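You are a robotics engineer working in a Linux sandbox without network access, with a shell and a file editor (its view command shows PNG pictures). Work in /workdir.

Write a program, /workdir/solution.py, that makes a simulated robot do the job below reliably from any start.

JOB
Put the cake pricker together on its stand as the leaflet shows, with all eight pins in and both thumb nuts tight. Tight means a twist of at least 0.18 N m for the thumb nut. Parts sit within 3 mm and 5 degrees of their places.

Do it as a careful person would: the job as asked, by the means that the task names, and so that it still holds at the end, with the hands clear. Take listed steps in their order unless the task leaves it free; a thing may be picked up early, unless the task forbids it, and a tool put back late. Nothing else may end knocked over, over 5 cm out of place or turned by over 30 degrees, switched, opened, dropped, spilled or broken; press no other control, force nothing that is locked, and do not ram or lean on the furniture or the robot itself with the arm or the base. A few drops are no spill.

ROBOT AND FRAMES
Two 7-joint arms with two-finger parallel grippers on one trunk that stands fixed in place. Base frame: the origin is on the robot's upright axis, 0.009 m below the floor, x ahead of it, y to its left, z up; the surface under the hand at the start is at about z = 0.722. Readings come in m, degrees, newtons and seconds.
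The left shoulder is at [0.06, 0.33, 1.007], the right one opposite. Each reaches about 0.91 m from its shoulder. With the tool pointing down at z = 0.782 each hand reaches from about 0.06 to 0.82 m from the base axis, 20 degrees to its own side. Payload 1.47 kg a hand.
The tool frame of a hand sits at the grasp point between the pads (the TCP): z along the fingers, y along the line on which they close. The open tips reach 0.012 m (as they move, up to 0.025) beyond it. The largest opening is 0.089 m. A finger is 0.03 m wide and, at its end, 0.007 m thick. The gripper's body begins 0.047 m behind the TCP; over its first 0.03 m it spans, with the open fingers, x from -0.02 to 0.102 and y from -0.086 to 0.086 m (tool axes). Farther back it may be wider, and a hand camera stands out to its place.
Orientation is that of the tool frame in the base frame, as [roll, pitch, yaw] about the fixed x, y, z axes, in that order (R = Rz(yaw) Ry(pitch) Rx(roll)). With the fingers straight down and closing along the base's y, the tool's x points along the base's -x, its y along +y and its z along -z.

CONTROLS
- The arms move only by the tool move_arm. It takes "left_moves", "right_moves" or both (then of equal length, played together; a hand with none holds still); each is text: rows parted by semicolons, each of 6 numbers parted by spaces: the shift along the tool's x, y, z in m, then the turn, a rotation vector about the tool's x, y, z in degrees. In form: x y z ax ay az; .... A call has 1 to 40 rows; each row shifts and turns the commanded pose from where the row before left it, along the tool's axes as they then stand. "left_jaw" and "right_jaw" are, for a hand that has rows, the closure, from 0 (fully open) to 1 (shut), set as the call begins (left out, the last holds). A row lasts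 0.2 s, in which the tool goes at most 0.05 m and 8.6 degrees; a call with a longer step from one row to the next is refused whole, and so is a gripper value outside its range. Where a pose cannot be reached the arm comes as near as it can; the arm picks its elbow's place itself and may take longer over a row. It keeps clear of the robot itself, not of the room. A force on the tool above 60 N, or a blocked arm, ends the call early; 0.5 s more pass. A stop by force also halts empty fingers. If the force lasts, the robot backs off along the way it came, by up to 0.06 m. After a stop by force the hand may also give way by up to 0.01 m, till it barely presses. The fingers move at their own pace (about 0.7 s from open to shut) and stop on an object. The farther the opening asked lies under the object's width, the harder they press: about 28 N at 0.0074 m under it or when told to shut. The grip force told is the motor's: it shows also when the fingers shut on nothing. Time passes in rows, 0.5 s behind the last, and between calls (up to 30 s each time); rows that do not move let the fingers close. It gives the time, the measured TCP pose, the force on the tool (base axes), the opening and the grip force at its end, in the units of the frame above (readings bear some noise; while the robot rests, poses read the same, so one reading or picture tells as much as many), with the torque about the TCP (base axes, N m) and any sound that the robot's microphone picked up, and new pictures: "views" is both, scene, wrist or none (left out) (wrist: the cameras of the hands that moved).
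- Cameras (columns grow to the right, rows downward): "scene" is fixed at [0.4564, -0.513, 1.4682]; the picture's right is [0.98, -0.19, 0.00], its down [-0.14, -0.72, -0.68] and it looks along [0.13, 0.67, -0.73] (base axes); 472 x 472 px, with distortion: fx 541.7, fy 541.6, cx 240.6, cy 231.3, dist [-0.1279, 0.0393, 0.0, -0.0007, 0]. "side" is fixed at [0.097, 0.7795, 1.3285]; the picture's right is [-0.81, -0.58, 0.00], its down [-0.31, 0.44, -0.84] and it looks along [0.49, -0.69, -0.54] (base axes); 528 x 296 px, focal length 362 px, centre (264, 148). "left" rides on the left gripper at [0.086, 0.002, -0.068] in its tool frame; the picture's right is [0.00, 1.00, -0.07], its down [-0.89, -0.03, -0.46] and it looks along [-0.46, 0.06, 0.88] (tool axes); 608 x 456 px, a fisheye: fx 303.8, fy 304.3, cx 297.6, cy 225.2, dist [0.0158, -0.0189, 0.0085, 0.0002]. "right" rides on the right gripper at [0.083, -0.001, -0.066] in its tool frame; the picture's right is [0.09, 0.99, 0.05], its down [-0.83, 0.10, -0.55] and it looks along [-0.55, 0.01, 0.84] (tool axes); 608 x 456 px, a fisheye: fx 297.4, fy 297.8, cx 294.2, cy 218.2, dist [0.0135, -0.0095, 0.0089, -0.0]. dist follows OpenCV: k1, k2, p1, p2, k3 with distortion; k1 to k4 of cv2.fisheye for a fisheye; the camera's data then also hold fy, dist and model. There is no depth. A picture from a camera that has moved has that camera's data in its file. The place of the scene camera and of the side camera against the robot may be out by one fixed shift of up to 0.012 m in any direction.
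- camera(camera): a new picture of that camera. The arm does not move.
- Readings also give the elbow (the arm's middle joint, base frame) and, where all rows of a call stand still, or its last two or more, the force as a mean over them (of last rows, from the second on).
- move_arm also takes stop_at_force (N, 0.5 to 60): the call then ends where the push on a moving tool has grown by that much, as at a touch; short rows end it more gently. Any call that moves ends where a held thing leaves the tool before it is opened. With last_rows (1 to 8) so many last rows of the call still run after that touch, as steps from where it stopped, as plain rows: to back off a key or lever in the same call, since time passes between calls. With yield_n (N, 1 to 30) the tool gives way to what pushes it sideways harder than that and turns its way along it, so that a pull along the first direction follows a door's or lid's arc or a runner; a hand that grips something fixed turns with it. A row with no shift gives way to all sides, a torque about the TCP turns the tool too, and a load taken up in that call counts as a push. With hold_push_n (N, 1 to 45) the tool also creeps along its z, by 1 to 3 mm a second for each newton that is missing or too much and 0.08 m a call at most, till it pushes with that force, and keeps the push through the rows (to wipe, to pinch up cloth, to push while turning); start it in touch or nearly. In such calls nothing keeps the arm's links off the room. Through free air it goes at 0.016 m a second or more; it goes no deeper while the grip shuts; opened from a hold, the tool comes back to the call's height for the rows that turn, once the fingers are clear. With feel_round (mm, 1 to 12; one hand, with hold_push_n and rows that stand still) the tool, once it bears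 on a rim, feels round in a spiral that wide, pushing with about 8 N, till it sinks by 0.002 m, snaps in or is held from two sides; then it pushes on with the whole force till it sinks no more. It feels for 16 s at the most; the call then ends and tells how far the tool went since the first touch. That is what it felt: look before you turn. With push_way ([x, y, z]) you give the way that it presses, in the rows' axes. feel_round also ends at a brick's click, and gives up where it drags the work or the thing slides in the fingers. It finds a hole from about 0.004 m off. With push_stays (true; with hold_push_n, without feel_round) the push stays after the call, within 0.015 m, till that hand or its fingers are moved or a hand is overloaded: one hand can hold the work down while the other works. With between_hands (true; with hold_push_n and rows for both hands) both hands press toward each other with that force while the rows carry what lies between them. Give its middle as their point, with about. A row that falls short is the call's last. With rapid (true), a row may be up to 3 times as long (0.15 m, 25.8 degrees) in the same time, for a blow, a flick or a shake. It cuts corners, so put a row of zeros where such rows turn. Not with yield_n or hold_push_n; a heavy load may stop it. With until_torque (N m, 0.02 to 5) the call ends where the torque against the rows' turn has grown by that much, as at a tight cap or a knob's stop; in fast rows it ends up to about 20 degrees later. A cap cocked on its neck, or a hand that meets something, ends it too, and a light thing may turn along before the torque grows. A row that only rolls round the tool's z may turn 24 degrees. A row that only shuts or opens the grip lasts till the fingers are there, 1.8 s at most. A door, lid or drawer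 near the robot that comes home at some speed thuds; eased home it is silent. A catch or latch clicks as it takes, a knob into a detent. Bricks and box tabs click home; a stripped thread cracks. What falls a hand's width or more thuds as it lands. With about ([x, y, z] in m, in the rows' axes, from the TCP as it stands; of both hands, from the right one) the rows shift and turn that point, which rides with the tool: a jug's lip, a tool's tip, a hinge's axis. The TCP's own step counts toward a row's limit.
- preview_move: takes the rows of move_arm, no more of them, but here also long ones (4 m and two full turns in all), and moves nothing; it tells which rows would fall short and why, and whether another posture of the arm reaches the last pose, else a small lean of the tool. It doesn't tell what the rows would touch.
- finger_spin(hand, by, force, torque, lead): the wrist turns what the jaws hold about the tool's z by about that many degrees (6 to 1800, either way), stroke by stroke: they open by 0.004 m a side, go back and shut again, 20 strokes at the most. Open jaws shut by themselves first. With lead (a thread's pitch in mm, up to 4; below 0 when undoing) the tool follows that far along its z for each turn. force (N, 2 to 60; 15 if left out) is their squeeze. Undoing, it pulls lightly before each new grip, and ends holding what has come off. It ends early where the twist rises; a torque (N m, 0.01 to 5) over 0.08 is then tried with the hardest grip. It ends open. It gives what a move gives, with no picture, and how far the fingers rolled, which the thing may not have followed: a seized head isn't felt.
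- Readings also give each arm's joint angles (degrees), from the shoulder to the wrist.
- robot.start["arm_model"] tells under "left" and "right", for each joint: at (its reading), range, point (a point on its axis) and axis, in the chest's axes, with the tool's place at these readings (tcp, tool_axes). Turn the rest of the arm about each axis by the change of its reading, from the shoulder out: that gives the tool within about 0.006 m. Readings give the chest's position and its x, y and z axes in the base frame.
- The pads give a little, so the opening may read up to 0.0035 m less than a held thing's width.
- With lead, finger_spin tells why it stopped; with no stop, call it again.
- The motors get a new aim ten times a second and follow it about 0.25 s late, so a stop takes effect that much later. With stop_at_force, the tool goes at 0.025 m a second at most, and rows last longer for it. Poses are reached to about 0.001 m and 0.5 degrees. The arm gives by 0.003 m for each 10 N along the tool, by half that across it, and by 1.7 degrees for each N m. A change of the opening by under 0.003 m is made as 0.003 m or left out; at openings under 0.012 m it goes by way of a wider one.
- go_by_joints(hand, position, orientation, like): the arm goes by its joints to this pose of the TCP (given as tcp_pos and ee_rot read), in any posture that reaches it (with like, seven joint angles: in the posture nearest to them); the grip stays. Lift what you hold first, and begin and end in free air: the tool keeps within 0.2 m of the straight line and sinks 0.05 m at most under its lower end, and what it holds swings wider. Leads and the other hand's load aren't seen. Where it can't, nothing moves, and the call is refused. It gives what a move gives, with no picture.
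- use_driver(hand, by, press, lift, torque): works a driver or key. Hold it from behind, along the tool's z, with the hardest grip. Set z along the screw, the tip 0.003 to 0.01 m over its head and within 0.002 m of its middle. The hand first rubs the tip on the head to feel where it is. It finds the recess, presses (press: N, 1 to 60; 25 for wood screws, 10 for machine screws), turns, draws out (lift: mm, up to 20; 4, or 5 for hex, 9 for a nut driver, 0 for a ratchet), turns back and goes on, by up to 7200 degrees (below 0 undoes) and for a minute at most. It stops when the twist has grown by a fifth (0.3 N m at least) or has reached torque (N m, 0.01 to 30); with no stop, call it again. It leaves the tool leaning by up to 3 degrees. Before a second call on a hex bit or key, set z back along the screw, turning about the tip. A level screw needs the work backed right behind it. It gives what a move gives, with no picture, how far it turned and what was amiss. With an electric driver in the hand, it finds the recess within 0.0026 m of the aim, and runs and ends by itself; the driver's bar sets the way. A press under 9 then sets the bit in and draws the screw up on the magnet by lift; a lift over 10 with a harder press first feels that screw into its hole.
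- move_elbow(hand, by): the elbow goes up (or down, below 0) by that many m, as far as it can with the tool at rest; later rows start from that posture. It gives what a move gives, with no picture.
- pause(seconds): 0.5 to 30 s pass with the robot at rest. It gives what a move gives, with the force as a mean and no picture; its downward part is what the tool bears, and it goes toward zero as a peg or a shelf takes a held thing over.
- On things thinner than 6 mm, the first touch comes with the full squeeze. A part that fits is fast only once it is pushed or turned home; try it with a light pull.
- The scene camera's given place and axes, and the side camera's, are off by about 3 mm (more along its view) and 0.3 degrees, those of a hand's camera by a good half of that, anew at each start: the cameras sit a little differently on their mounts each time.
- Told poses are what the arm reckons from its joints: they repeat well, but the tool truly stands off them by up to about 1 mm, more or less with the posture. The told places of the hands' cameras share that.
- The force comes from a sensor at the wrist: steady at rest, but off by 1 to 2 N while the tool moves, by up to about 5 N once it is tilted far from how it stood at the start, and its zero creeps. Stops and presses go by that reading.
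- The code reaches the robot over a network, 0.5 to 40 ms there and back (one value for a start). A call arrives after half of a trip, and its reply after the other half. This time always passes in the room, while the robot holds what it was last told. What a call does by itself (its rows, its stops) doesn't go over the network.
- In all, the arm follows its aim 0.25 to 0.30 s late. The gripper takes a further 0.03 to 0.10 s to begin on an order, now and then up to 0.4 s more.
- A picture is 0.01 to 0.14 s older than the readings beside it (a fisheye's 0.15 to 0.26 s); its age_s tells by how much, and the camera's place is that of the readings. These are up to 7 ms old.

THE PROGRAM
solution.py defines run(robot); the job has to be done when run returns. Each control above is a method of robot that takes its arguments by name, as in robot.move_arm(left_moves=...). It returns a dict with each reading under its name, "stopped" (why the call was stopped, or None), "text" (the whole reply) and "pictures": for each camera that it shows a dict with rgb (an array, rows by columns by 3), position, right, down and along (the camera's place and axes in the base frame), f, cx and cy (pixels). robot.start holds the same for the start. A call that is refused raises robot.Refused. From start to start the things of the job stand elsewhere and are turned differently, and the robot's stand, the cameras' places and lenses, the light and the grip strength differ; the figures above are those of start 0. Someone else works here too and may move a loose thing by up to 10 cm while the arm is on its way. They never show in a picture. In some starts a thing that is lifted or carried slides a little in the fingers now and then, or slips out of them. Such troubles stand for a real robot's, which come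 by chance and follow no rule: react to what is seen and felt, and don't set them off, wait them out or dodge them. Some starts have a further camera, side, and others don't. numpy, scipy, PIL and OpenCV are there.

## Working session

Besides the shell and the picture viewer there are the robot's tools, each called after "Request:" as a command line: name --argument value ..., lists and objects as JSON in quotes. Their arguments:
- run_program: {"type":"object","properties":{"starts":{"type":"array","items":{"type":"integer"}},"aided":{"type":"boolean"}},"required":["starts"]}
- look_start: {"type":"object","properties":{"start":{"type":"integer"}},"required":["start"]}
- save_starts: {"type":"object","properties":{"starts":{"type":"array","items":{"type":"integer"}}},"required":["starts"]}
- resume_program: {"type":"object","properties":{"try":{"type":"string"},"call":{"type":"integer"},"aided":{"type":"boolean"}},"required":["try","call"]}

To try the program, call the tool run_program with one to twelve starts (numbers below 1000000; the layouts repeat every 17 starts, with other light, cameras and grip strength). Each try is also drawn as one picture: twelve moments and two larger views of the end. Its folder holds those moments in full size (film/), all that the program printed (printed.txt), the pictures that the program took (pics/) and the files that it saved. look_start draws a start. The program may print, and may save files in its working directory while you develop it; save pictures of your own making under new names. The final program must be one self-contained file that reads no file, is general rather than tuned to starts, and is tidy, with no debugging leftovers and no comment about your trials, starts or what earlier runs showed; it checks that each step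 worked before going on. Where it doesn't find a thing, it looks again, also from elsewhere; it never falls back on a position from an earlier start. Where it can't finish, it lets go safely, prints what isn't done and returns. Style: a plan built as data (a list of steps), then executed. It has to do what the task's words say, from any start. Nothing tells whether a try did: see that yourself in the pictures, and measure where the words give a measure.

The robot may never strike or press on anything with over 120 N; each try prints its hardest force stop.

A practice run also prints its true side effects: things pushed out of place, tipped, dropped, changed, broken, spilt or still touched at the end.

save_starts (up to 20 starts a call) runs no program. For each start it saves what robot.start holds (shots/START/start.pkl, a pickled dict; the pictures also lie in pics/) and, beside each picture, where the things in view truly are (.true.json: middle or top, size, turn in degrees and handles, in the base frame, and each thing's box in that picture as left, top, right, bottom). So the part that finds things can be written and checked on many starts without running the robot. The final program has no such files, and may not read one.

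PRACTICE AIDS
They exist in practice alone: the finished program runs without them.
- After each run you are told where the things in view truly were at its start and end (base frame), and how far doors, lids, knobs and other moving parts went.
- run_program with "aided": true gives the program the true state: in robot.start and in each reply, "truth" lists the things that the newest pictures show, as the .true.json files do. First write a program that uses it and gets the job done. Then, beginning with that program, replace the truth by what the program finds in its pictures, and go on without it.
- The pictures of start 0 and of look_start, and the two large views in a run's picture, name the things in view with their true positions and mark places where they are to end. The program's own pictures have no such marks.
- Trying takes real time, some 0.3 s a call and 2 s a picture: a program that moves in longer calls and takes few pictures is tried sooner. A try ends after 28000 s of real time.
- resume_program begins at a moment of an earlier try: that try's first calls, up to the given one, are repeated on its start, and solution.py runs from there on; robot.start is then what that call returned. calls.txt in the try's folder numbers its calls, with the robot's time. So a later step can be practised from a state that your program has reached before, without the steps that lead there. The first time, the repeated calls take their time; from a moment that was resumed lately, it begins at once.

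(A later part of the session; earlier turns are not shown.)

```bash
cd /workdir; cat src/50_job.py
```

```text
# ---------------------------------------------------------------- the workplace

# Rounds of looks over the table: for each hand, places of the TCP (x, y) and leans.
SWEEPS = ({"right": ((0.57, -0.32, 28), (0.64, -0.08, 32)), "left": ((0.58, 0.48, 28), (0.62, 0.22, 32))},
          {"left": ((0.70, 0.12, 38), (0.71, 0.42, 36)), "right": ((0.72, -0.32, 38), (0.72, -0.10, 40))},
          {"right": ((0.46, -0.02, 12), (0.45, -0.30, 12)), "left": ((0.45, 0.42, 12), (0.46, 0.14, 12))})

# The stand and the flat parts that are stacked on it, with the heights of their origins above its top.
Layer = namedtuple("Layer", "name shape level fit find")
STAND_LAYER = Layer("stand", STAND, 0.0, partial(fit_outline, STAND), find_stand)
PLATE_LAYER = Layer("pin plate", PLATE, PLATE_LEVEL, fit_plate, find_plate)
COVER_LAYER = Layer("cover", COVER, COVER_LEVEL, partial(fit_outline, COVER), find_cover)

ANY_WAY = freedom(0.01, 0.01, 5, 5)
AS_FALLEN = freedom(0.02, 0.01, 15, 10)
ON_THE_LEVEL = freedom(0.01, 0.5 * MM, 0, 5)
IN_PLAIN_SIGHT = np.array([0.039, 0.0, 0.117])


class Workplace:
    """What is known of the table and the parts, and how the hands get about and look."""

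    def __init__(self, robot):
        self.hands = {side: Hand(robot, side) for side in ("left", "right")}
        self.table = np.mean([hand.pose.place[2] for hand in self.hands.values()]) - 0.3
        self.size = np.ones(3)
        self.stand, self.top, self.filled = None, STAND_LAYER, set()
        self.loose, self.pins, self.strays, self.nuts, self.block = {}, [], [], [], None
        self.screwed_on, self.attempt, self.tried = set(), 0, []

    @property
    def tall(self):
        return self.size[2]

    @property
    def travel_height(self):
        return self.table + 0.035 + 0.165 * self.tall

    @property
    def open_spot(self):
        """A point on the open table in front of the stand."""
        spots = self.stand.at(box((0, -70, 70), (135,), (0,))) * FLAT + UP * self.table
        return max(spots, key=lambda spot: min([0.08] + [norm(nut.place - spot) for nut in self.nuts]))

    def home(self, layer):
        """The pose of a layer on the stand."""
        return self.stand.raised(layer.level * self.tall)

    def obstacles(self):
        """The things that stand on the table, each as a pose and a box."""
        rooms = STAND_ROOM + COVER_ROOM * (self.top is COVER_LAYER) + [NUT_ROOM + STUDS[k] for k in self.screwed_on]
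        rooms += [room + PIN_HOLES[k] for room in PIN_ROOM for k in self.filled]
        found = [(self.stand, room) for room in rooms] + [(self.block, BLOCK)]
        found += [(self.loose.get("cover"), corners) for corners in (*COVER.solids, KNOB)]
        found += [(pin, HEAD.solids[0]) for pin in self.pins] + [(nut, NUT.solids[0]) for nut in self.nuts]
        return [(pose, corners) for pose, corners in found if pose is not None]

    def obstacles_round(self, part, floor):
        """The obstacles that rise above a part's floor; behind the stand the leaflet may lean close beyond it."""
        found = [(pose, corners) for pose, corners in self.obstacles()
                 if pose is not part and pose.at(corners)[:, 2].max() > floor + 3 * MM]
        ahead, aside, _ = part.place - self.stand.place
        if ahead > 0.05 and abs(aside) < 0.3 and floor < self.table + 0.02:
            wall = Pose(part.place + (max(0.055, 0.13 - ahead), 0, 0), turn((0, 1, 0), 25))
            found.append((wall, box((0, 200), (-200, 200), (-50, 300))))
        return found

    def hazard(self, tool, opening, obstacles):
        """A cost that grows as the gripper nears the obstacles, or its camera or the wrist the table."""
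        hull = gripper_hull(opening)
        height = (tool.at(hull[hull[:, 2] < -0.04])[:, 2].min() - self.table) / MM
        return crowding(tool, opening, obstacles) + max(0, 30 - height) + 15 * max(0, 12 - height)

    # ---- getting about

    def rest(self, hand):
        place = np.array([0.40, 0.56 * hand.sign, self.table + 0.28])
        if norm(hand.aim.place - place) > 0.1:
            goal = Pose(place, attitude(hand.outward(place)))
            with suppress(OutOfReach):
                hand.move(*self.route(hand, goal))
            hand.unwind(goal)

    def clear_hands(self):
        for hand in sorted(self.hands.values(), key=lambda hand: -hand.aim.place[2]):
            self.rest(hand)

    def take_turn(self, hand):
        """Send the other hand to its resting place."""
        for other in self.hands.values():
            if other is not hand:
                self.rest(other)

    def way_up(self, pose):
        """Poses that lead to the travelling height and an easy lean: first straight up, then also back."""
        rise = max(0, self.travel_height - pose.place[2])
        first, lean = min(rise, 0.04), 180 - pose.tilt
        back = pose.axes[:, 2] * FLAT * min(1.2, -1.8 * pose.axes[2, 2])
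        top = pose.raised(rise).shifted(-back * (rise - first))
        if lean > 45:
            return [pose.raised(first), top.turned(turn(np.cross(UP, pose.axes[:, 2]), lean - 40))]
        return [pose.raised(first), top] if rise > MM else []

    def route(self, hand, goal):
        """Poses that lead to a goal over everything that stands on the table."""
        here = hand.aim
        if norm((goal.place - here.place) * FLAT) < 0.015 and norm(turn_vector(here.axes.T @ goal.axes)) < 12:
            return [goal]
        return self.way_up(here) + self.way_up(goal)[::-1] + [goal]

    def travel(self, hand, goal, **options):
        """Bring a hand to a goal; by way of its resting place if its joints have wound too far for that."""
        self.take_turn(hand)
        try:
            hand.move(*self.route(hand, goal), **options)
        except OutOfReach:
            self.rest(hand)
            hand.move(*self.route(hand, goal), **options)

    def go_and_look(self, hand, goal, opening=None):
        self.travel(hand, goal, opening=opening, look=True)
        return hand.view()

    def nearest_hand(self, point):
        return min(self.hands.values(), key=lambda hand: norm(hand.shoulder - point))

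    def in_reach(self, point):
        return norm(self.nearest_hand(point).shoulder - point) < 0.98

    # ---- finding the parts

    def sweep(self, looks):
        views = []
        for side, places in looks.items():
            hand, own = self.hands[side], []
            self.clear_hands()
            for x, y, lean in places:
                place = np.array([x, y, self.table + 0.27])
                goal = Pose(place, attitude(hand.outward(place) / 2, lean))
                own.append(hand.look(*self.route(hand, goal), opening=FULL_OPENING))
            if not hand.mount.any():
                hand.mount, hand.gains = mount_error(own), colour_gains(own)
            views += [view.corrected(hand.mount, hand.gains) for view in own]
        return views

    def survey(self):
        """Look over the table, from further places as long as something is missing or setbacks go on."""
        views = []
        for looks in SWEEPS:
            views += self.sweep(looks)
            seen = self.track_stand(views) if self.stand else self.measure_stand(views)
            if self.stand and self.take_stock(views) and seen and self.attempt < 3:
                return
        if not self.stand:
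            raise Setback("the stand is not to be seen")

    def seats(self):
        """Where the middles of the pins' heads belong."""
        return self.home(PLATE_LAYER).at(PIN_HOLES + UP * HEAD_HEIGHT / 2)

    def loose_heads(self, views):
        """The middles of the heads of the pins that are not in the plate."""
        seated = [self.seats()[hole] + cylinder(6.5, (-6, 6)) for hole in self.filled]
        heads = find_heads([view.without(seated) for view in views])
        return np.reshape([head for head in heads if self.in_reach(head)], (-1, 3))

    def measure_stand(self, views):
        """Find the stand for the first time, and from it the table's height and the parts' size."""
        heads = self.loose_heads(views)
        if not len(heads):
            return False
        level = np.abs(heads[:, None, 2] - heads[None, :, 2]) < 4 * MM
        height = np.median(heads[level[level.sum(1).argmax()], 2]) - HEAD_HEIGHT / 2
        unknown = freedom(0.02, 0.02, 0, 10, 0.1, 0.1)
        stand = find_stand(views, height, self.size, unknown)
        if stand is None:
            return False
        self.table = stand.place[2] - STAND_TOP * stand.size[2]
        hand = self.nearest_hand(stand.place)
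        close = self.go_and_look(hand, tool_for(stand.place, attitude(hand.outward(stand.place), 15), IN_PLAIN_SIGHT))
        stand, share = fit_outline(STAND, stand, views + [close], unknown)
        if min(share, fit_outline(STAND, stand, [close], ON_THE_LEVEL)[1]) < 0.55:
            return False
        self.stand, self.size = stand, stand.size
        self.table = stand.place[2] - STAND_TOP * self.tall
        return True

    def take_stock(self, views):
        """Note where the parts lie that are still to be put on; tells whether all were found."""
        free = AS_FALLEN if self.attempt else freedom(0.02, 0.01, 2, 10)
        self.loose = {layer.name: layer.find(views, self.table + 0.026 * self.tall, self.size, free)
                      or layer.find(views, self.home(layer).place[2], self.size, free)
                      for layer in (PLATE_LAYER, COVER_LAYER) if layer.level > self.top.level}
        enough_pins = self.top is COVER_LAYER or self.sort_pins(self.loose_heads(views))
        return self.sort_nuts(views) and enough_pins and None not in self.loose.values()

    def may_be_stray(self, point, seats):
        level = self.table - 3 * MM < point[2] < self.stand.place[2] + 0.07
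        return level and self.in_reach(point) and np.all(norm(seats - point) > 9 * MM)

    def sort_pins(self, heads):
        """Tell the pins that stand at their block from those that have strayed; tells whether all are there."""
        known = [pin.place for pin in self.pins]
        standing = np.abs(heads[:, 2] - self.stand.place[2] - HEAD_HEIGHT / 2) < 9 * MM
        if self.top is STAND_LAYER and standing.any():
            standing &= norm(heads - np.median(heads[standing], axis=0)) < 0.16
            self.locate_block(heads[standing])
        else:
            standing &= np.array([any(norm(head - place) < 5 * MM for place in known) for head in heads], bool)
        seats = self.seats()[sorted(self.filled)]
        self.pins = [Pose(head, None, self.size) for head in heads[standing]]
        self.strays = [head for head in heads[~standing] if self.may_be_stray(head, seats)]
        return len(self.pins) + len(self.strays) + len(self.filled) >= len(PIN_HOLES)

    def locate_block(self, heads):
        """Find the block by the pattern of the pins in it, which may match with a shift of whole holes."""
        block, count = match_pattern(heads, BLOCK_HOLES * self.size, 0.1, 5 * MM)
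        if count >= 4:
            middles = block.at(box((-40, 0, 40), (-50, 0, 50), (0,)) * self.size)
            self.block = Pose(middles[norm(middles - heads.mean(0)).argmin()], block.axes, self.size)

    def sort_nuts(self, views):
        """Note the loose nuts, which count as strays after a setback with them; tells whether all are there."""
        wanted, cover = len(STUDS) - len(self.screwed_on), self.home(COVER_LAYER)
        seats = cover.at(np.vstack([STUDS + UP * rise for rise in (0, 0.008, 0.016, 0.024)]))
        nuts = find_nuts(views, self.table + 4 * MM, self.size)
        self.nuts = [nut for nut in nuts if self.may_be_stray(nut.place, seats)][:wanted]
        if self.top is COVER_LAYER:
            lumps = [lump for lump in find_lumps(views)
                     if self.may_be_stray(lump, seats) and find_fallen_nut(views, lump, self.size)]
            self.strays = distinct([nut.at(NUT_MIDDLE) for nut in self.nuts] + lumps, 0.02)
        return len(self.strays if self.top is COVER_LAYER else self.nuts) >= wanted

    def track_stand(self, views):
        """Note where the stand is now, judged by the topmost part on it; tells whether that was seen."""
        guess = self.home(self.top)
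        pose, share = self.top.fit(guess, views, ON_THE_LEVEL)
        if share < 0.55:
            pose = self.top.find(views, guess.place[2], self.size, ON_THE_LEVEL)
        if pose is not None:
            self.stand = Pose(self.stand.place + pose.place - guess.place, turn(UP, pose.heading % 180), self.size)
        return pose is not None

    def watch(self, hand, lean=0, opening=None):
        """Take a close look at the stand, from higher up first if it is not where it was."""
        for rise in (0, 0.12, 0):
            point = self.home(self.top).place
            goal = tool_for(point, attitude(hand.outward(point), lean), IN_PLAIN_SIGHT)
            goal = goal.raised(rise + max(0, point[2] + 0.04 + 0.073 * self.tall - goal.place[2]))
            view = self.go_and_look(hand, goal, opening)
            if self.track_stand([view]) and not rise and norm(self.home(self.top).place - point) < 0.03:
                return view
        raise Setback(f"the {self.top.name} is not where it was")

    def count_pins(self, hand, lean=0):
        """Note which holes of the plate have a pin in them."""
        view, plate = self.watch(hand, lean, FULL_OPENING), self.home(PLATE_LAYER)
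        (empty, _), (filled, _) = match_holes(view, plate_marks(view, plate.place), plate, 3 * MM)
        self.filled = self.filled - empty | filled
        self.strays = [head for head in self.strays if self.may_be_stray(head, self.seats()[sorted(self.filled)])]

    def look_round(self, point):
        """Close views of a point from four places, two of them slanted enough to see under the plate."""
        hand, views = self.nearest_hand(point), []
        heading, room = hand.outward(point), norm((point - hand.shoulder) * FLAT) - 0.39
        for back, aside in ((0.2, 0.07), (0.2, -0.07), (0.06, -0.07), (0.06, 0.07)):
            back = min(back, room)
            place = point * FLAT + turn(UP, heading) @ (-back, aside, self.travel_height - 0.02)
            goal = Pose(place, attitude(heading, max(0, 165 * back)))
            views.append(hand.look(goal) if views else self.go_and_look(hand, goal, FULL_OPENING))
        return views
```

```bash
cd /workdir; sed -n 1,290p src/60_steps.py
```

```text
# ---------------------------------------------------------------- the steps

# How a flat part is handled: the width gripped, the room left round it, where on it and from which
# headings it may be gripped, and how far it slides down its guides.
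Handling = namedtuple("Handling", "width room points headings travel")
HANDLING = {
    "pin plate": Handling(PLATE_WIDTH, 12 * MM, box((0, -20, 20), (0,), (-10,)), (0, 180), DOWEL_HEIGHT),
    "cover": Handling(KNOB_WIDTH, 20 * MM, box((0,), (0,), (15,)), range(0, 360, 15), STUD_HEIGHT - HEAD_HEIGHT),
}

# How a round part is handled: its outside, the width gripped, how far above its underside the fingers end, their
# opening beforehand, the turns of the hand worth trying when it stands and when it lies, and the tilts it rests at.
Kind = namedtuple("Kind", "name shape outside width lift opening swings skews rests")
PIN_KIND = Kind("pin", HEAD, cylinder(5.3, (-5, 5)), HEAD_WIDTH, 1.2 * MM, 21 * MM,
                (0, -25, 25, -50, 50), (0, -20, 20, -40, 40, -75, 75, 90), (90 + LYING_SLOPE,))
NUT_KIND = Kind("thumb nut", NUT, np.vstack([*NUT.solids, NUT_COLLAR]), NUT_WIDTH, 2.5 * MM, 40 * MM,
                range(-120, 121, 10), (0, -15, 15), (0, 90, 180))

# Twists in N m: at which a nut bears on the cover, from which it is tight, and which is aimed at.
SNUG, TIGHT, FIRM = 0.1, 0.18, 0.22

# A way to take a round part; the fingers may be shifted toward the heading where room is short.
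Grasp = namedtuple("Grasp", "kind part hand heading lean shift")


def grip_pose(grasp, part, rise):
    """The tool pose for a grasp on a part at this pose, with the fingers ending so far above its underside."""
    point = underside(grasp.kind, part) + UP * rise + toward(grasp.heading) * grasp.shift
    return pinch(point, grasp.heading, grasp.lean, grasp.kind.width)


def likeness(a, b):
    """How far two grasps are the same, from 0 to 1."""
    unlike = abs(wrap(a.heading - b.heading, 180)) / 50 + abs(a.lean - b.lean) / 150 + 0.2 * (a.hand is not b.hand)
    return max(0, 1 - unlike) * (norm(a.part.place - b.part.place) < 0.01)


def squared(held):
    """The pose in the tool frame that a round part takes when the fingers close on its sides or its ends."""
    axis = held.axes[:, 2]
    square = turn_onto(axis, axis * ((1, 0, 1) if abs(axis[1]) < 0.8 else (0, 1, 0)))
    return Pose(held.place * (1, 0, 1), square @ held.axes, held.size)


def underside(kind, part):
    """The point under a round part's origin on what it rests on."""
    return part.place * FLAT + UP * part.at(kind.outside)[:, 2].min()


class Job(Workplace):
    """The steps of the assembly. Each ends with a check and raises Setback if that fails."""

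    # ---- the plate and the cover

    def mount(self, layer):
        """Put the plate or the cover in its place, unless it has slipped there by itself."""
        slipped = norm(self.loose_part(layer).place - self.home(layer).place) < 0.01
        if slipped and self.sits(layer, self.nearest_hand(self.stand.place)):
            return
        if self.loose_part(layer).tilt > 50:
            self.turn_face_up(layer)
        hand, held = self.fetch_flat(layer)
        self.lower_flat(layer, hand, held)
        hand.release()
        if not self.sits(layer, hand):
            raise Setback(f"the {layer.name} does not sit in its place")

    def loose_part(self, layer):
        if self.loose.get(layer.name) is None:
            raise Setback(f"the {layer.name} is not to be seen")
        return self.loose[layer.name]

    def sits(self, layer, hand):
        """See whether a layer is in its place; if so it counts as the top of the stand from now on."""
        home = self.home(layer)
        view = self.go_and_look(hand, tool_for(home.place, attitude(hand.outward(home.place)), IN_PLAIN_SIGHT))
        pose, share = layer.fit(home, [view], freedom(0.01, 0.005, 1.5, 5))
        if share < 0.55 or norm(pose.at(STUDS) - home.at(STUDS)).max() > 5 * MM or self.loose_part(layer).tilt > 50:
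            return False
        self.top = layer
        if layer is COVER_LAYER:
            self.strays = [nut.at(NUT_MIDDLE) for nut in self.nuts]
        del self.loose[layer.name]
        self.track_stand([view])
        return True

    def turn_face_up(self, layer):
        """Take a flat part that has fallen over by its upper long edge, and lay it aslant so that it settles flat."""
        part, solid = self.loose_part(layer), layer.shape.solids[0]
        part = layer.find(self.look_round(part.place), part.place[2], self.size, AS_FALLEN) or part
        part = part.turned(turn(part.axes[:, 2], 180 * (part.axes[2, 1] < 0)))
        _, width, thickness = np.ptp(solid, axis=0) * self.size
        opening, obstacles, options = thickness + 22 * MM, self.obstacles(), []
        for hand, x, slant, heading, lean, way in itertools.product(
                self.hands.values(), (0, -0.04, 0.04), range(-24, 25, 12), (0, 180), (0, 20, 40), (0, 180)):
            edge = Pose((x, width / 2 - 9 * MM, -thickness / 2), turn(AHEAD, slant - 90))
            grip = pinch(-9 * MM * UP, heading, lean, thickness).carried(ORIGIN, edge)
            laid = Pose(self.open_spot - 0.02 * AHEAD, turn(UP, way) @ turn(AHEAD, 45), self.size)
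            take = grip.carried(ORIGIN, part)
            put = grip.carried(ORIGIN, laid).raised(self.table - laid.at(solid)[:, 2].min())
            cost = sum(hand.strain(tool.backed(0.06)) + self.hazard(tool, opening, obstacles) for tool in (take, put))
            options.append((cost + 0.7 * abs(slant) + 0.4 * lean + 200 * abs(x) - 0.5 * take.tilt, hand, take, put))
        _, hand, take, put = cheapest(options)
        self.travel(hand, take.backed(0.04), opening=opening)
        hand.feel(take, 3, 0.003)
        hand.set_opening(0)
        hand.set_down_at = put
        self.lift_out(hand, part.carried(take, ORIGIN).at(np.vstack([solid, *layer.shape.screens])))
        self.let_go()
        self.survey()
        if self.loose_part(layer).tilt > 50:
            raise Setback(f"the {layer.name} does not come to lie face up")

    def seat(self, layer, hand, held):
        """The tool pose at which the held part is in its place, whichever way round is easier."""
        home = self.home(layer)
        tools = [ORIGIN.carried(held, home.turned(turn(UP, angle))) for angle in (0, 180)]
        return min(tools, key=lambda tool: hand.strain(tool.raised(0.025)))

    def fetch_flat(self, layer):
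        """Pick up the plate or the cover; gives the hand and the part's pose in its tool frame."""
        part, handling = self.loose_part(layer), HANDLING[layer.name]
        width = handling.width * self.size[0]
        opening = width + handling.room
        obstacles = [obstacle for obstacle in self.obstacles() if obstacle[0] is not part]
        options = []
        for hand, point, heading, lean in itertools.product(self.hands.values(), handling.points * self.size,
                                                            handling.headings, range(0, 50, 8)):
            grip = pinch(point, heading, lean, width)
            take, put = grip.carried(ORIGIN, part), self.seat(layer, hand, ORIGIN.carried(grip, ORIGIN))
            cost = hand.strain(take.raised(0.04)) + hand.strain(put.raised(0.025)) + crowding(take, opening, obstacles)
            options.append((cost + 0.4 * lean + 0.4 * abs(point[0]) / MM + 4 * abs(toward(heading)[0]), hand, grip))
        _, hand, grip = cheapest(options)
        view = self.go_and_look(hand, grip.carried(ORIGIN, part).raised(0.06), opening)
        part, share = layer.fit(part, [view], ANY_WAY, 0.01)
        if share < 0.7:
            raise Setback(f"the {layer.name} is not where it was")
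        if part.tilt < 2:
            part = layer.fit(Pose(part.place, turn(UP, part.heading), self.size), [view], freedom(0.01, 0.01, 0, 5))[0]
        self.reach_round(hand, grip.carried(ORIGIN, part), 0.035, 5 * MM)
        held = part.carried(hand.pose, ORIGIN)
        hand.grip(width, layer.name)
        self.lift_out(hand, held.at(layer.shape.solids[0]))
        return hand, held

    def reach_round(self, hand, tool, above, slack):
        """Lower the open fingers round a part; they may touch down within some slack of the pose."""
        hand.move(tool.raised(above))
        if hand.feel(tool, 3, 0.003):
            if hand.pose.place[2] > tool.place[2] + slack:
                raise Setback(f"the {hand.side} fingers met something on their way down")
            hand.move(hand.aim.raised(MM))

    def past_the_load(self, hand, view, seat):
        """A tool pose from which the camera sees most of the stand past the part that is held."""
        home, options = self.home(self.top), []
        marks = np.vstack([solid * (share, 1, 1) for solid in self.top.shape.solids for share in (1, 0.8, 0.5)])
        for swing, ahead, aside in itertools.product(range(-90, 91, 30), (0.02, 0.045, 0.07, 0.1), (0, -0.07, 0.07)):
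            heading = tool_heading(seat.axes) + swing
            shift = UP * 0.05 - ahead * toward(heading) + aside * toward(heading + 90)
            tool = hand.within_reach(seat.turned(turn(UP, swing), home.place).shifted(shift))
            seen = view.sees(home.carried(tool, view.tool).at(marks)).mean()
            slant = norm((tool.at(CAMERA_AT) - home.place) * FLAT)
            options.append((0.01 * hand.strain(tool.raised(-0.05)) + 2 * slant + 5 * max(0, shift[0]) - seen, tool))
        return cheapest(options)[1]

    def check_load(self, layer, view, held):
        """Measure how a part sits in the hand, and leave what it hides out of the view."""
        part, share = layer.fit(held.carried(ORIGIN, view.tool), [view], freedom(0.005, 0.003, 2, 3), 8 * MM)
        if share < 0.55:
            raise Setback(f"the {layer.name} has shifted in the fingers")
        view.hide(part.at(layer.shape.solids[0] * (1.02, 1.07, 1)))
        return part.carried(view.tool, ORIGIN)

    def lower_flat(self, layer, hand, held):
        """Lower the held plate or cover over its guides until it rests at its full depth."""
        view = hand.look(*self.way_up(hand.aim))
        held = self.check_load(layer, view, held)
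        above = HANDLING[layer.name].travel * self.tall + 5 * MM
        for offset in (np.zeros(3), *search_pattern(1.2, 1.3, 1.3)):
            view = self.go_and_look(hand, self.past_the_load(hand, view, self.seat(layer, hand, held)))
            held = self.check_load(layer, view, held)
            if not self.track_stand([view]):
                raise Setback(f"the {self.top.name} is not where it was")
            seat = self.seat(layer, hand, held).shifted(offset)
            hand.move(seat.raised(0.045), seat.raised(above), step=0.02)
            if not hand.feel(seat.raised(-6 * MM), 6, 1.5 * MM):
                raise Setback(f"the {layer.name} met nothing where it should rest")
            if hand.pose.place[2] < seat.place[2] + 3 * MM:
                return
            hand.move(hand.aim.raised(0.02), step=0.005)
        raise Setback(f"the {layer.name} does not go down")

    # ---- round parts

    def hold_upright(self, kind, goal, hand, held):
        """The cost and the easiest tool pose for holding a round part upright at a goal over the stand."""
        lean, options = upright_lean(held), [(np.inf, None)]
        if abs(held.axes[1, 2]) > 0.5 or kind is NUT_KIND and not -1 < lean < 53:
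            return options[0]
        for swing in (0,) * int(lean > -20) + (-135, -90, 90, 135) * int(lean < -1):
            axes = attitude(hand.outward(goal) + swing, lean)
            tool = tool_for(goal, turn_onto(axes @ held.axes[:, 2], UP) @ axes, held.place)
            cost = hand.strain(tool.raised(0.05)) + 0.2 * abs(swing) + 0.3 * abs(lean) + 3 * max(0, lean - 70)
            if not -1 < lean < 45:
                cost += self.hazard(tool, PIN_KIND.opening, self.obstacles())
            options.append((cost, tool))
        return cheapest(options)

    def hold_at_rest(self, kind, hand, held):
        """The cost and the tool pose for setting a round part on the open table, upright or pointing a handy way."""
        options = [(np.inf, None)]
        for lean in range(-32, 53, 4):
            part = held.turned(attitude(0, lean))
            options += [(0.3 * abs(lean) + 2 * abs(part.tilt - rest) + rest - kind.rests[0], lean, part)
                        for rest in kind.rests if abs(part.tilt - rest) < 11]
        if len(options) == 1:
            return options[0]
        (cost, lean, part), spot = cheapest(options), self.open_spot
        heading = hand.outward(spot) + lies(part) * (hand.sign * 55 - bearing(-part.axes[:, 2]))
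        tool = tool_for(spot + part.place - underside(kind, part), attitude(heading, lean), held.place)
        return cost + hand.strain(tool.raised(0.06)) + self.hazard(tool, kind.opening, self.obstacles()), tool

    def choose_grasp(self, kind, parts, put):
        """The cost and the easiest way to take one of some round parts and to put it somewhere.

        A part that lies on its side is best gripped across its axis; ways that have failed are shunned.
        """
        options = [(700, None)]
        for part, hand in itertools.product(parts, self.hands.values()):
            around = self.obstacles_round(part, underside(kind, part)[2])
            if lies(part):
                leans, along = range(-32, 49, 16), bearing(part.axes[:, 2])
                headings = [(along + skew + side, min(abs(skew), 60)) for skew in kind.skews for side in (0, 180)]
            else:
                leans, headings = range(0, 53, 4), [(hand.outward(part.place) + swing, 0) for swing in kind.swings]
            stances = [(lean, shift * MM) for shift in (0, 6, -6) for lean in leans if abs(lean) < 9 or not shift]
            for (heading, cost), (lean, shift) in itertools.product(headings, stances):
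                grasp = Grasp(kind, part, hand, heading, lean, shift)
                take = grip_pose(grasp, part, kind.lift)
                cost += 0.3 * abs(lean) + 4 * abs(shift) / MM + hand.strain(take.raised(0.06))
                cost += 70 * sum(likeness(grasp, other) for other in self.tried)
                if cost < cheapest(options)[0]:
                    cost += self.hazard(take, kind.opening, around)
                    cost += 3 * self.hazard(take.backed(0.04), kind.opening, around)
                    options.append((cost + put(hand, squared(part.carried(take, ORIGIN)))[0], grasp))
        return cheapest(options)

    def pick_up(self, grasp):
        """Grip and lift a loose round part after feeling for the surface under it; gives its pose in the tool frame."""
        self.tried.append(grasp)
        kind, part, hand = grasp[:3]
        tool = grip_pose(grasp, part, 0)
        views = [self.go_and_look(hand, tool.backed(0.12), kind.opening), hand.look(tool.backed(0.04))]
        found = fit_outline(kind.shape, part, views, freedom(0.005, 0.002))[0]
        found, share = fit_outline(kind.shape, found, views[1:], freedom(0.002), 2 * MM)
        if share < 0.42:
            raise Setback(f"the {kind.name} is not where it was")
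        tool = grip_pose(grasp, found, 4 * MM)
        hand.move(tool.backed(0.03))
        if not hand.feel(tool, 3, 0.003):
            hand.feel(tool.raised(-0.01), 3)
        floor, heights = hand.pose.at(gripper_hull(kind.opening))[:, 2].min(), found.at(kind.outside)[:, 2]
        if floor > heights.max() - 3 * MM:
            raise Setback(f"the {hand.side} fingers met something on their way down")
        if abs(floor - heights.min()) < 4 * MM:
            found = fit_outline(kind.shape, found.raised(floor - heights.min()), views[1:], freedom(0.005), 3 * MM)[0]
        rise = floor + 0.4 * MM - underside(kind, found)[2]
        hand.move(grip_pose(grasp, found, rise if kind is PIN_KIND else max(rise, kind.lift)))
        held = squared(found.carried(hand.aim, ORIGIN))
        hand.grip(kind.width * self.size[0], kind.name)
        hand.set_down_at = self.hold_at_rest(kind, hand, held)[1] or hand.aim
        self.lift_out(hand, held.at(SHAFT if kind is PIN_KIND else kind.outside))
        return held

    def lift_out(self, hand, outside):
        """Lift a gripped part, given by points in the tool frame; draw it out sideways first if it is under the plate."""
        x, y, z = self.stand.local(hand.aim.at(np.vstack([outside, gripper_hull(hand.width)]))).T
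        side = np.sign(np.median(y))
        shift = (PLATE_WIDTH / 2 + 7 * MM - side * y)[(z < -3 * MM) & (np.abs(x) < 0.095)].max(initial=0)
        if shift > 0 and z[len(outside):].min() < -3 * MM and self.top is not STAND_LAYER:
            hand.move(hand.aim.raised(3 * MM))
            if hand.feel(hand.aim.shifted(self.stand.axes[:, 1] * side * shift), 10, 0.004):
                hand.release()
                raise Setback("the part is caught under the plate")
        hand.move(hand.aim.raised(SHAFT_LENGTH * self.tall + 0.012), step=0.012)

    def inspect(self, kind, place):
        """The pose of a round part that has fallen or been laid down near a place; None if there is none."""
        views = self.look_round(place)
```

```bash
cd /workdir; sed -n 291,540p src/60_steps.py; cat src/70_plan.py
```

```text
        middles = self.loose_heads(views) if kind is PIN_KIND else find_lumps(views)
        middles = [middle for middle in middles if norm((middle - place) * (1, 1, 4)) < 0.08]
        if not middles:
            return None
        middle = min(middles, key=lambda point: norm(point - place))
        if middle[2] < self.stand.place[2]:
            views = [view.without([self.home(PLATE_LAYER).at(PLATE.solids[0] * (1.02, 1.07, 1))]) for view in views]
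        if kind is PIN_KIND:
            return find_pin(views, middle, self.table, self.size)
        return find_fallen_nut(views, middle, self.size)

    def next_stray(self, kind):
        """The pose of one of the strays, another one with each attempt; None if none proves to be a part."""
        part = None
        while self.strays and part is None:
            part = self.inspect(kind, self.strays.pop(self.attempt % len(self.strays)))
        return part

    def fetch_stray(self, kind, part, put):
        """Take a stray part so that it can be held upright, laying it out on the open table as often as that needs."""
        self.nuts = [nut for nut in self.nuts if norm(nut.place - part.place) > 0.015]
        for limit in (75, 75, 100, 150, 300):
            askew = lies(part) and underside(kind, part)[2] > self.table + 3 * MM
            cost, grasp = self.choose_grasp(kind, [part], put)
            if cost > limit or askew:
                grasp = self.choose_grasp(kind, [part], partial(self.hold_at_rest, kind))[1] or grasp
            if grasp is None:
                raise Setback(f"the fingers cannot get at the {kind.name}")
            hand, held = grasp.hand, self.pick_up(grasp)
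            if put(hand, held)[0] < limit and not askew:
                return hand, held
            self.tried.pop()
            laid = held.carried(ORIGIN, hand.set_down_at)
            self.let_go()
            part = self.inspect(kind, laid.place)
            if part is None:
                break
        raise Setback(f"the {kind.name} does not come to lie handily")

    # ---- the pins

    def fetch_pin(self, put):
        """Take a stray pin soon after it fell or at the end, else one from the block, loosely standing ones first."""
        stray = self.next_stray(PIN_KIND) if self.attempt in (1, 2) or not self.pins else None
        if stray:
            return self.fetch_stray(PIN_KIND, stray, put)
        loose = [pin for pin in self.pins if self.block and norm(self.block.at(BLOCK_HOLES) - pin.place).min() > 6 * MM]
        for pins in [[pin] for pin in sorted(loose, key=lambda pin: pin.place[2])] + [self.pins]:
            cost, grasp = self.choose_grasp(PIN_KIND, pins, put)
            if cost < 60:
                break
        if grasp is None:
            raise Setback("no pin is to be seen within reach")
        return grasp.hand, self.draw_pin(grasp)

    def draw_pin(self, grasp):
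        """Grip a pin that stands at the block by its head and draw it out; gives its pose in the tool frame."""
        self.tried.append(grasp)
        _, pin, hand, heading, lean, _ = grasp
        tool = pinch(pin.place + UP * 0.035 - 0.015 * toward(heading), heading, lean, HEAD_WIDTH)
        view = self.go_and_look(hand, tool, PIN_KIND.opening)
        found, share = fit_outline(HEAD, pin, [view], freedom(0.005), 4 * MM)
        self.pins.remove(pin)
        if share < 0.65:
            raise Setback("the pin is not where it was")
        self.reach_round(hand, grip_pose(grasp, found, PIN_KIND.lift), 0.016, 3.5 * MM)
        held = squared(found.carried(hand.aim, ORIGIN))
        hand.grip(HEAD_WIDTH * self.size[0], "pin")
        self.lift_out(hand, held.at(SHAFT))
        return held

    def sight_pin(self, hand, held, plainness):
        """Hold a pin over the open table and see where its point is; gives its pose in the tool frame."""
        lean = max(upright_lean(held), 0)
        place = self.stand.at((0, 0.11 + 1.5 * MM * lean, 0)) * FLAT + UP * self.travel_height
        view = self.go_and_look(hand, Pose(place, attitude(hand.outward(place), lean)))
        pin, score = find_point(view, held.carried(ORIGIN, view.tool))
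        seen = pin.carried(view.tool, ORIGIN)
        return seen if score > plainness and angle_between(seen.axes[:, 2], held.axes[:, 2]) > 2.5 else held

    def thread_pin(self, hole, hand, held):
        """Feel for a hole with the held pin's point and lower the pin most of the way; tells whether it went in."""
        length, studs = SHAFT_LENGTH * self.tall, STUD_HEIGHT * self.tall
        seat = self.hold_upright(PIN_KIND, self.over_hole(hole), hand, held)[1].raised(-studs)
        self.travel(hand, seat.raised(length + 0.011), step=0.02)
        for offset in search_pattern(1.5, 5, 3.2):
            tool = seat.shifted(turn(UP, tool_heading(seat.axes)) @ offset)
            if offset.any():
                hand.move(hand.aim.raised(3 * MM), tool.raised(hand.aim.place[2] + 2 * MM - tool.place[2]), step=0.003)
            if not hand.feel(tool.raised(length - 6 * MM), 2.5, MM):
                clear_of_studs = hole in range(2, 6) and abs(upright_lean(held)) < 33
                hand.feel(tool.raised(0.013 if clear_of_studs else studs + 2 * MM), 3, 0.004)
                return True
        return False

    def over_hole(self, hole):
        """Where the head of a pin in a hole is while the fingers on it are still above the studs."""
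        return self.home(PLATE_LAYER).at(PIN_HOLES[hole] + UP * (HEAD_HEIGHT / 2 + STUD_HEIGHT))

    def insert_pin(self, hole):
        """Fetch a pin, find the hole with its point and let it slide home."""
        if self.attempt:
            self.count_pins(self.nearest_hand(self.stand.place))
        if hole in self.filled:
            return
        hand, held = self.fetch_pin(partial(self.hold_upright, PIN_KIND, self.over_hole(hole)))
        lean = min(abs(upright_lean(held)), 32)
        for plainness in (1.1, 0.6):
            sighted = self.sight_pin(hand, held, plainness) if upright_lean(held) < 30 else held
            self.watch(hand, lean)
            if self.thread_pin(hole, hand, sighted):
                break
        else:
            raise Setback("the pin does not find its hole")
        hand.release()
        self.count_pins(hand, lean)
        if hole not in self.filled:
            raise Setback("the pin does not sit in its hole")

    def check_pins(self):
        """Count the pins once more, and fill any hole that has come empty."""
        self.count_pins(self.nearest_hand(self.stand.place))
        for hole in BACK_ROW + FRONT_ROW:
            if hole not in self.filled:
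                self.insert_pin(hole)

    # ---- the thumb nuts

    def stud(self, number):
        """The point at which a stud comes through the cover."""
        return self.home(COVER_LAYER).at(STUDS[number])

    def fetch_nut(self, stud):
        """Take the nut that lies nearest to a stud, after a close look at which way up it is."""
        put = partial(self.hold_upright, NUT_KIND, stud + UP * NUT_HEIGHT)
        self.strays.sort(key=lambda place: norm(place - stud))
        nut = self.next_stray(NUT_KIND) or next(iter(self.nuts), None)
        if nut is None:
            raise Setback("no thumb nut is to be seen within reach")
        return self.fetch_stray(NUT_KIND, nut, put)

    def start_nut(self, number):
        """Set a nut on a stud with a small turn, and make sure with a light pull that its thread has caught."""
        hand, held = self.fetch_nut(self.stud(number))
        view = self.watch(hand, upright_lean(held))
        nut, share = fit_outline(NUT, held.carried(ORIGIN, view.tool), [view], freedom(0.003), 3 * MM)
        if share < 0.55:
            raise Setback("the thumb nut has shifted in the fingers")
        stud, tip = self.stud(number), (STUD_HEIGHT + PLATE_LEVEL - COVER_LEVEL) * self.tall
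        seat = view.tool.turned(turn(UP, hand.outward(stud) + 10 - tool_heading(view.tool.axes)), nut.place)
        seat = seat.shifted(stud + UP * NUT_HEIGHT * self.tall - nut.place)
        hand.move(seat.raised(0.06), seat.raised(tip + 9 * MM), step=0.02)
        on_the_table, hand.set_down_at = hand.set_down_at, seat.raised(tip)
        for offset in search_pattern(1.3, 4, 2.7):
            shift = turn(UP, hand.outward(stud)) @ offset
            hand.move(seat.shifted(shift).raised(hand.aim.place[2] - seat.place[2]))
            unloaded = hand.weigh()
            if not hand.feel(seat.shifted(shift), 4, MM):
                raise Setback("the thumb nut met nothing where the stud should be")
            pressed = hand.aim.raised(-0.7 * MM)
            hand.move(*(pressed.turned(turn(UP, -angle), stud + shift) for angle in range(0, 21, 4)))
            hand.move(hand.aim.raised(6 * MM), step=0.002)
            if hand.weigh() > unloaded + 0.8:
                break
        else:
            hand.set_down_at = on_the_table
            raise Setback("the thumb nut does not catch the thread")
        hand.feel(hand.aim.raised(-9 * MM), 3, MM)
        hand.release()

    def look_at_stud(self, hand, number):
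        """Bring open fingers over a stud; gives the gap under the nut on it, or None if there is none."""
        stud, height = self.stud(number), NUT_HEIGHT * self.tall
        tool = pinch(stud, hand.outward(stud), 0, NUT_WIDTH)
        view = hand.look(*self.route(hand, tool.raised(0.07)), tool.raised(0.04), opening=NUT_KIND.opening)
        guess = Pose(stud + UP * (height + 3 * MM), None, self.size)
        nut, share = fit_outline(NUT, guess, [view], freedom(0.3 * MM, 0.01))
        return nut.place[2] - stud[2] - height if share > 0.45 else None

    def reach_nut(self, number):
        """Bring open fingers straight down round the nut on a stud; gives the hand."""
        hand = self.nearest_hand(self.stud(number))
        self.watch(hand, opening=NUT_KIND.opening)
        gap = self.look_at_stud(hand, number)
        if gap is None:
            raise Setback("the thumb nut is not on its stud")
        self.reach_round(hand, hand.aim.raised(max(gap, 0) + 3.5 * MM - 0.04), NUT_HEIGHT, 2 * MM)
        return hand

    def screw_on(self, number):
        """Start a nut on a stud, unless one is there already, and spin it down until it bears on the cover."""
        hand = self.nearest_hand(self.stud(number))
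        if self.attempt:
            self.watch(hand)
        if not self.attempt or self.look_at_stud(hand, number) is None:
            self.start_nut(number)
        hand = self.reach_nut(number)
        bears = any(hand.spin(1080, SNUG) for _ in range(5))
        hand.release()
        if not bears:
            raise Setback("the thumb nut does not come to bear on the cover")
        self.screwed_on.add(number)

    def tighten(self, number):
        """Twist a nut home bit by bit until the wrist feels it tight, pressing the stand down meanwhile."""
        if self.attempt:
            self.screw_on(number)
        hand = self.reach_nut(number)
        idle, twists = hand.twist, [0.0] * 4
        press = partial(hand.play, hold_push_n=12, push_stays=True)
        hand.set_opening(0)
        press([hand.aim] * 4)
        for _ in range(7):
            press([hand.aim.turned(turn(UP, -angle)) for angle in (5, 10)])
            twists = twists[1:] + [hand.twist - idle]
            if np.mean(twists) >= FIRM:
                break
        hand.play([hand.aim.raised(6 * MM)] * 4, NUT_KIND.opening)
        hand.aim = hand.pose
        hand.release()
        if np.mean(twists) < TIGHT:
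            raise Setback(f"the thumb nut still turns under {TIGHT} N m")
        print(f"Thumb nut {number + 1} took a mean twist of {np.mean(twists):.2f} N m over its last 40 degrees.")

    # ---- after a setback

    def set_down(self, hand, goal):
        """Lower what a hand holds until it touches, feeling for the hole if it came out of one."""
        self.travel(hand, goal.raised(0.065))
        for offset in search_pattern(1.5, 2.7, 2.7):
            tool = goal.shifted(offset)
            hand.move(tool.raised(hand.aim.place[2] + 2 * MM - tool.place[2]))
            hand.feel(tool.raised(-3 * MM), 3, 0.003)
            if hand.aim.place[2] < tool.place[2] + 0.02:
                return

    def let_go(self):
        """Set down what the hands hold, on the open table if its place is out of reach, and draw the fingers back."""
        for hand in sorted(self.hands.values(), key=lambda hand: hand.aim.place[2]):
            if hand.holds and norm(hand.aim.place - hand.set_down_at.place) > 0.012:
                try:
                    self.set_down(hand, hand.set_down_at)
                except OutOfReach:
                    self.set_down(hand, pinch(self.open_spot, hand.outward(self.open_spot), 0, hand.width))
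            if hand.holds or hand.aim.place[2] < self.travel_height - 0.04:
                hand.release()
            hand.set_down_at = None


# ---------------------------------------------------------------- the plan

Step = namedtuple("Step", "title action arguments", defaults=((),))
ATTEMPTS = 7


def make_plan():
    plan = [Step("find the parts", Job.survey),
            Step("put the pin plate on the stand", Job.mount, (PLATE_LAYER,))]
    for row, holes in (("back", BACK_ROW), ("front", FRONT_ROW)):
        plan += [Step(f"put pin {n} into the {row} row", Job.insert_pin, (hole,)) for n, hole in enumerate(holes, 1)]
    plan.append(Step("see that all eight pins are in", Job.check_pins))
    plan.append(Step("put the cover on the pins", Job.mount, (COVER_LAYER,)))
    plan += [Step(f"screw on thumb nut {stud + 1}", Job.screw_on, (stud,)) for stud in range(len(STUDS))]
    plan += [Step(f"tighten thumb nut {stud + 1}", Job.tighten, (stud,)) for stud in range(len(STUDS))]
    return plan + [Step("take the hands clear", Job.clear_hands)]


def succeeds(robot, title, action, *arguments):
    try:
        action(*arguments)
    except (Setback, robot.Refused) as trouble:
        print(f"Could not {title}: {trouble}.")
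        return False
    return True


def carry_out(robot, job, step):
    """Try a step a few times, with empty hands and a new look over the table in between."""
    job.tried = []
    for job.attempt in range(ATTEMPTS):
        if job.attempt and step.action is not Job.survey:
            succeeds(robot, "find the parts again", job.survey)
        if succeeds(robot, step.title, step.action, job, *step.arguments):
            return True
        succeeds(robot, "let go", job.let_go)
    return False


def run(robot):
    job, plan = Job(robot), make_plan()
    for number, step in enumerate(plan):
        if not carry_out(robot, job, step):
            succeeds(robot, "take the hands clear", job.clear_hands)
            print("Not done: " + "; ".join(step.title for step in plan[number:]) + ".")
            return
    print("The cake pricker is put together.")
```

Request:
run_program --starts '[27,9,12,13]'

```text
start 27: the program ran to its end; ended at 1114 s after 374 calls; force stops 0; side effects: none; picture: runs/045_start27/film.png
truly, at the start (base frame, m): pricker stand middle [0.653, 0.155, 0.742], turned -100.0 degrees; pin plate middle [0.591, 0.439, 0.742], turned -100.0 degrees; pricker pin middle [0.661, -0.017, 0.746], turned -100.0 degrees; pricker pin middle [0.654, -0.056, 0.746], turned -143.0 degrees; pricker pin middle [0.648, -0.094, 0.746], turned -132.0 degrees; pricker pin middle [0.637, -0.149, 0.746], turned -141.0 degrees; pricker pin middle [0.613, -0.009, 0.746], turned -100.0 degrees; pricker pin middle [0.606, -0.048, 0.746], turned -16.0 degrees; pricker pin middle [0.6, -0.086, 0.746], turned -42.0 degrees; pricker pin middle [0.594, -0.124, 0.746], turned 43.0 degrees; pricker cover middle [0.705, 0.444, 0.749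], turned 56.0 degrees; thumb nut middle [0.756, 0.212, 0.714], turned -86.0 degrees; thumb nut middle [0.678, -0.107, 0.722], turned 28.0 degrees; pin board middle [0.622, -0.07, 0.736], turned -100.0 degrees
truly, at the end (base frame, m): pricker stand middle [0.653, 0.156, 0.742], turned -100.0 degrees; pin plate middle [0.653, 0.157, 0.781], turned 80.0 degrees; pricker pin middle [0.662, 0.111, 0.754], turned -130.0 degrees; pricker pin middle [0.634, 0.145, 0.754], turned -153.0 degrees; pricker pin middle [0.629, 0.116, 0.754], turned -146.0 degrees; pricker pin middle [0.677, 0.197, 0.754], turned -131.0 degrees; pricker pin middle [0.644, 0.203, 0.754], turned -41.0 degrees; pricker pin middle [0.639, 0.174, 0.754], turned 56.0 degrees; pricker cover middle [0.654, 0.157, 0.806], turned 80.0 degrees; thumb nut middle [0.665, 0.222, 0.796], turned -142.0 degrees; thumb nut middle [0.642, 0.091, 0.796], turned -13.0 degrees; plate board middle [0.662, 0.44, 0.716], turned -100.0 degrees
Could not put pin 2 into the back row: the left hand was stopped: stopped in row 11 (left hand): the held thing left the tool; the commanded pose is now the measured one.
   (call 50)
Could not screw on thumb nut 2: the thumb nut is not where it was.
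   (call 259)
Thumb nut 1 took a mean twist of 0.22 N m over its last 40 degrees.
Thumb nut 2 took a mean twist of 0.23 N m over its last 40 degrees.
The cake pricker is put together.

start 9: the program ran to its end; ended at 977 s after 307 calls; force stops 0; side effects: none; picture: runs/045_start9/film.png
truly, at the start (base frame, m): pricker stand middle [0.684, 0.073, 0.824], turned -115.0 degrees; pin plate middle [0.599, 0.359, 0.823], turned 82.0 degrees; pricker pin middle [0.69, -0.166, 0.827], turned -107.0 degrees; pricker pin middle [0.685, -0.206, 0.827], turned 133.0 degrees; pricker pin middle [0.679, -0.246, 0.827], turned -77.0 degrees; pricker pin middle [0.673, -0.286, 0.827], turned -126.0 degrees; pricker pin middle [0.64, -0.159, 0.827], turned -171.0 degrees; pricker pin middle [0.635, -0.199, 0.827], turned -98.0 degrees; pricker pin middle [0.629, -0.239, 0.827], turned -98.0 degrees; pricker pin middle [0.604, -0.285, 0.827], turned -81.0 degrees; pricker cover middle [0.716, 0.337, 0.831], turned -102.0 degrees; thumb nut middle [0.719, -0.386, 0.793], turned 114.0 degrees; thumb nut middle [0.414, -0.089, 0.793], turned -115.0 degrees; plate board middle [0.665, 0.348, 0.795], turned -102.0 degrees
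truly, at the end (base frame, m): pricker stand middle [0.678, 0.075, 0.824], turned -154.0 degrees; pin plate middle [0.678, 0.075, 0.866], turned 26.0 degrees; pricker pin middle [0.645, 0.039, 0.836], turned -139.0 degrees; pricker pin middle [0.673, 0.053, 0.836], turned 131.0 degrees; pricker pin middle [0.7, 0.067, 0.836], turned -138.0 degrees; pricker pin middle [0.727, 0.08, 0.836], turned -69.0 degrees; pricker cover middle [0.678, 0.075, 0.893], turned -154.0 degrees; thumb nut middle [0.617, 0.045, 0.882], turned 120.0 degrees; thumb nut middle [0.74, 0.105, 0.882], turned -112.0 degrees; plate board middle [0.665, 0.348, 0.795], turned -102.0 degrees
Could not put the cover on the pins: the cover does not sit in its place.
   (call 169)
Thumb nut 1 took a mean twist of 0.22 N m over its last 40 degrees.
Thumb nut 2 took a mean twist of 0.23 N m over its last 40 degrees.
The cake pricker is put together.

start 12: the program ran to its end; ended at 862 s after 264 calls; force stops 0; side effects: none; picture: runs/045_start12/film.png
truly, at the start (base frame, m): pricker stand middle [0.631, 0.16, 0.738], turned -77.0 degrees; pin plate middle [0.567, 0.4, 0.74], turned -74.0 degrees; pricker pin middle [0.65, -0.048, 0.741], turned 51.0 degrees; pricker pin middle [0.646, -0.085, 0.741], turned -71.0 degrees; pricker pin middle [0.643, -0.121, 0.741], turned 6.0 degrees; pricker pin middle [0.64, -0.158, 0.741], turned -95.0 degrees; pricker pin middle [0.604, -0.044, 0.741], turned -95.0 degrees; pricker pin middle [0.585, -0.076, 0.741], turned -137.0 degrees; pricker pin middle [0.597, -0.117, 0.741], turned -95.0 degrees; pricker pin middle [0.594, -0.154, 0.741], turned -95.0 degrees; pricker cover middle [0.67, 0.404, 0.746], turned -77.0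 degrees; thumb nut middle [0.665, -0.175, 0.719], turned 88.0 degrees; thumb nut middle [0.469, -0.096, 0.712], turned 166.0 degrees; pin board middle [0.617, -0.101, 0.732], turned -95.0 degrees; plate board middle [0.623, 0.403, 0.714], turned -103.0 degrees
truly, at the end (base frame, m): pricker stand middle [0.63, 0.16, 0.738], turned -76.0 degrees; pin plate middle [0.631, 0.16, 0.775], turned -76.0 degrees; pricker pin middle [0.612, 0.17, 0.749], turned -97.0 degrees; pricker pin middle [0.625, 0.116, 0.749], turned 30.0 degrees; pricker pin middle [0.618, 0.143, 0.749], turned 0.0 degrees; pricker pin middle [0.636, 0.205, 0.749], turned -121.0 degrees; pricker pin middle [0.605, 0.197, 0.749], turned -153.0 degrees; pricker cover middle [0.63, 0.161, 0.798], turned -76.0 degrees; thumb nut middle [0.645, 0.099, 0.789], turned 118.0 degrees; thumb nut middle [0.616, 0.221, 0.789], turned 154.0 degrees; plate board middle [0.623, 0.403, 0.714], turned -103.0 degrees
Thumb nut 1 took a mean twist of 0.32 N m over its last 40 degrees.
Thumb nut 2 took a mean twist of 0.27 N m over its last 40 degrees.
The cake pricker is put together.

start 13: the program ran to its end; ended at 1048 s after 365 calls; force stops 0; side effects: none; picture: runs/045_start13/film.png
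truly, at the start (base frame, m): pricker stand middle [0.683, 0.267, 0.736], turned -91.0 degrees; pin plate middle [0.547, 0.506, 0.738], turned 93.0 degrees; pricker pin middle [0.664, 0.057, 0.74], turned -73.0 degrees; pricker pin middle [0.674, 0.023, 0.74], turned -137.0 degrees; pricker pin middle [0.684, -0.011, 0.74], turned 26.0 degrees; pricker pin middle [0.695, -0.045, 0.74], turned 148.0 degrees; pricker pin middle [0.621, 0.044, 0.74], turned -178.0 degrees; pricker pin middle [0.613, 0.016, 0.74], turned 1.0 degrees; pricker pin middle [0.625, -0.04, 0.738], turned 47.0 degrees; pricker pin middle [0.652, -0.058, 0.74], turned -73.0 degrees; pricker cover middle [0.629, 0.517, 0.745], turned -102.0 degrees; thumb nut middle [0.742, -0.219, 0.71], turned 11.0 degrees; thumb nut middle [0.521, -0.054, 0.71], turned -60.0 degrees; pin board middle [0.654, -0.002, 0.73], turned -73.0 degrees
truly, at the end (base frame, m): pricker stand middle [0.684, 0.267, 0.736], turned -91.0 degrees; pin plate middle [0.684, 0.267, 0.773], turned -91.0 degrees; pricker pin middle [0.669, 0.307, 0.747], turned -112.0 degrees; pricker pin middle [0.699, 0.253, 0.747], turned -166.0 degrees; pricker pin middle [0.699, 0.28, 0.747], turned 24.0 degrees; pricker pin middle [0.7, 0.307, 0.747], turned 66.0 degrees; pricker pin middle [0.669, 0.281, 0.747], turned -46.0 degrees; pricker cover middle [0.684, 0.268, 0.796], turned -91.0 degrees; thumb nut middle [0.682, 0.206, 0.787], turned -164.0 degrees; thumb nut middle [0.685, 0.328, 0.787], turned 123.0 degrees; plate board middle [0.577, 0.526, 0.713], turned -85.0 degrees
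Could not put the cover on the pins: the left hand was stopped: stopped in row 4 (left hand): the held thing left the tool; the commanded pose is now the measured one.
   (call 144)
Thumb nut 1 took a mean twist of 0.23 N m over its last 40 degrees.
Thumb nut 2 took a mean twist of 0.26 N m over its last 40 degrees.
The cake pricker is put together.
```

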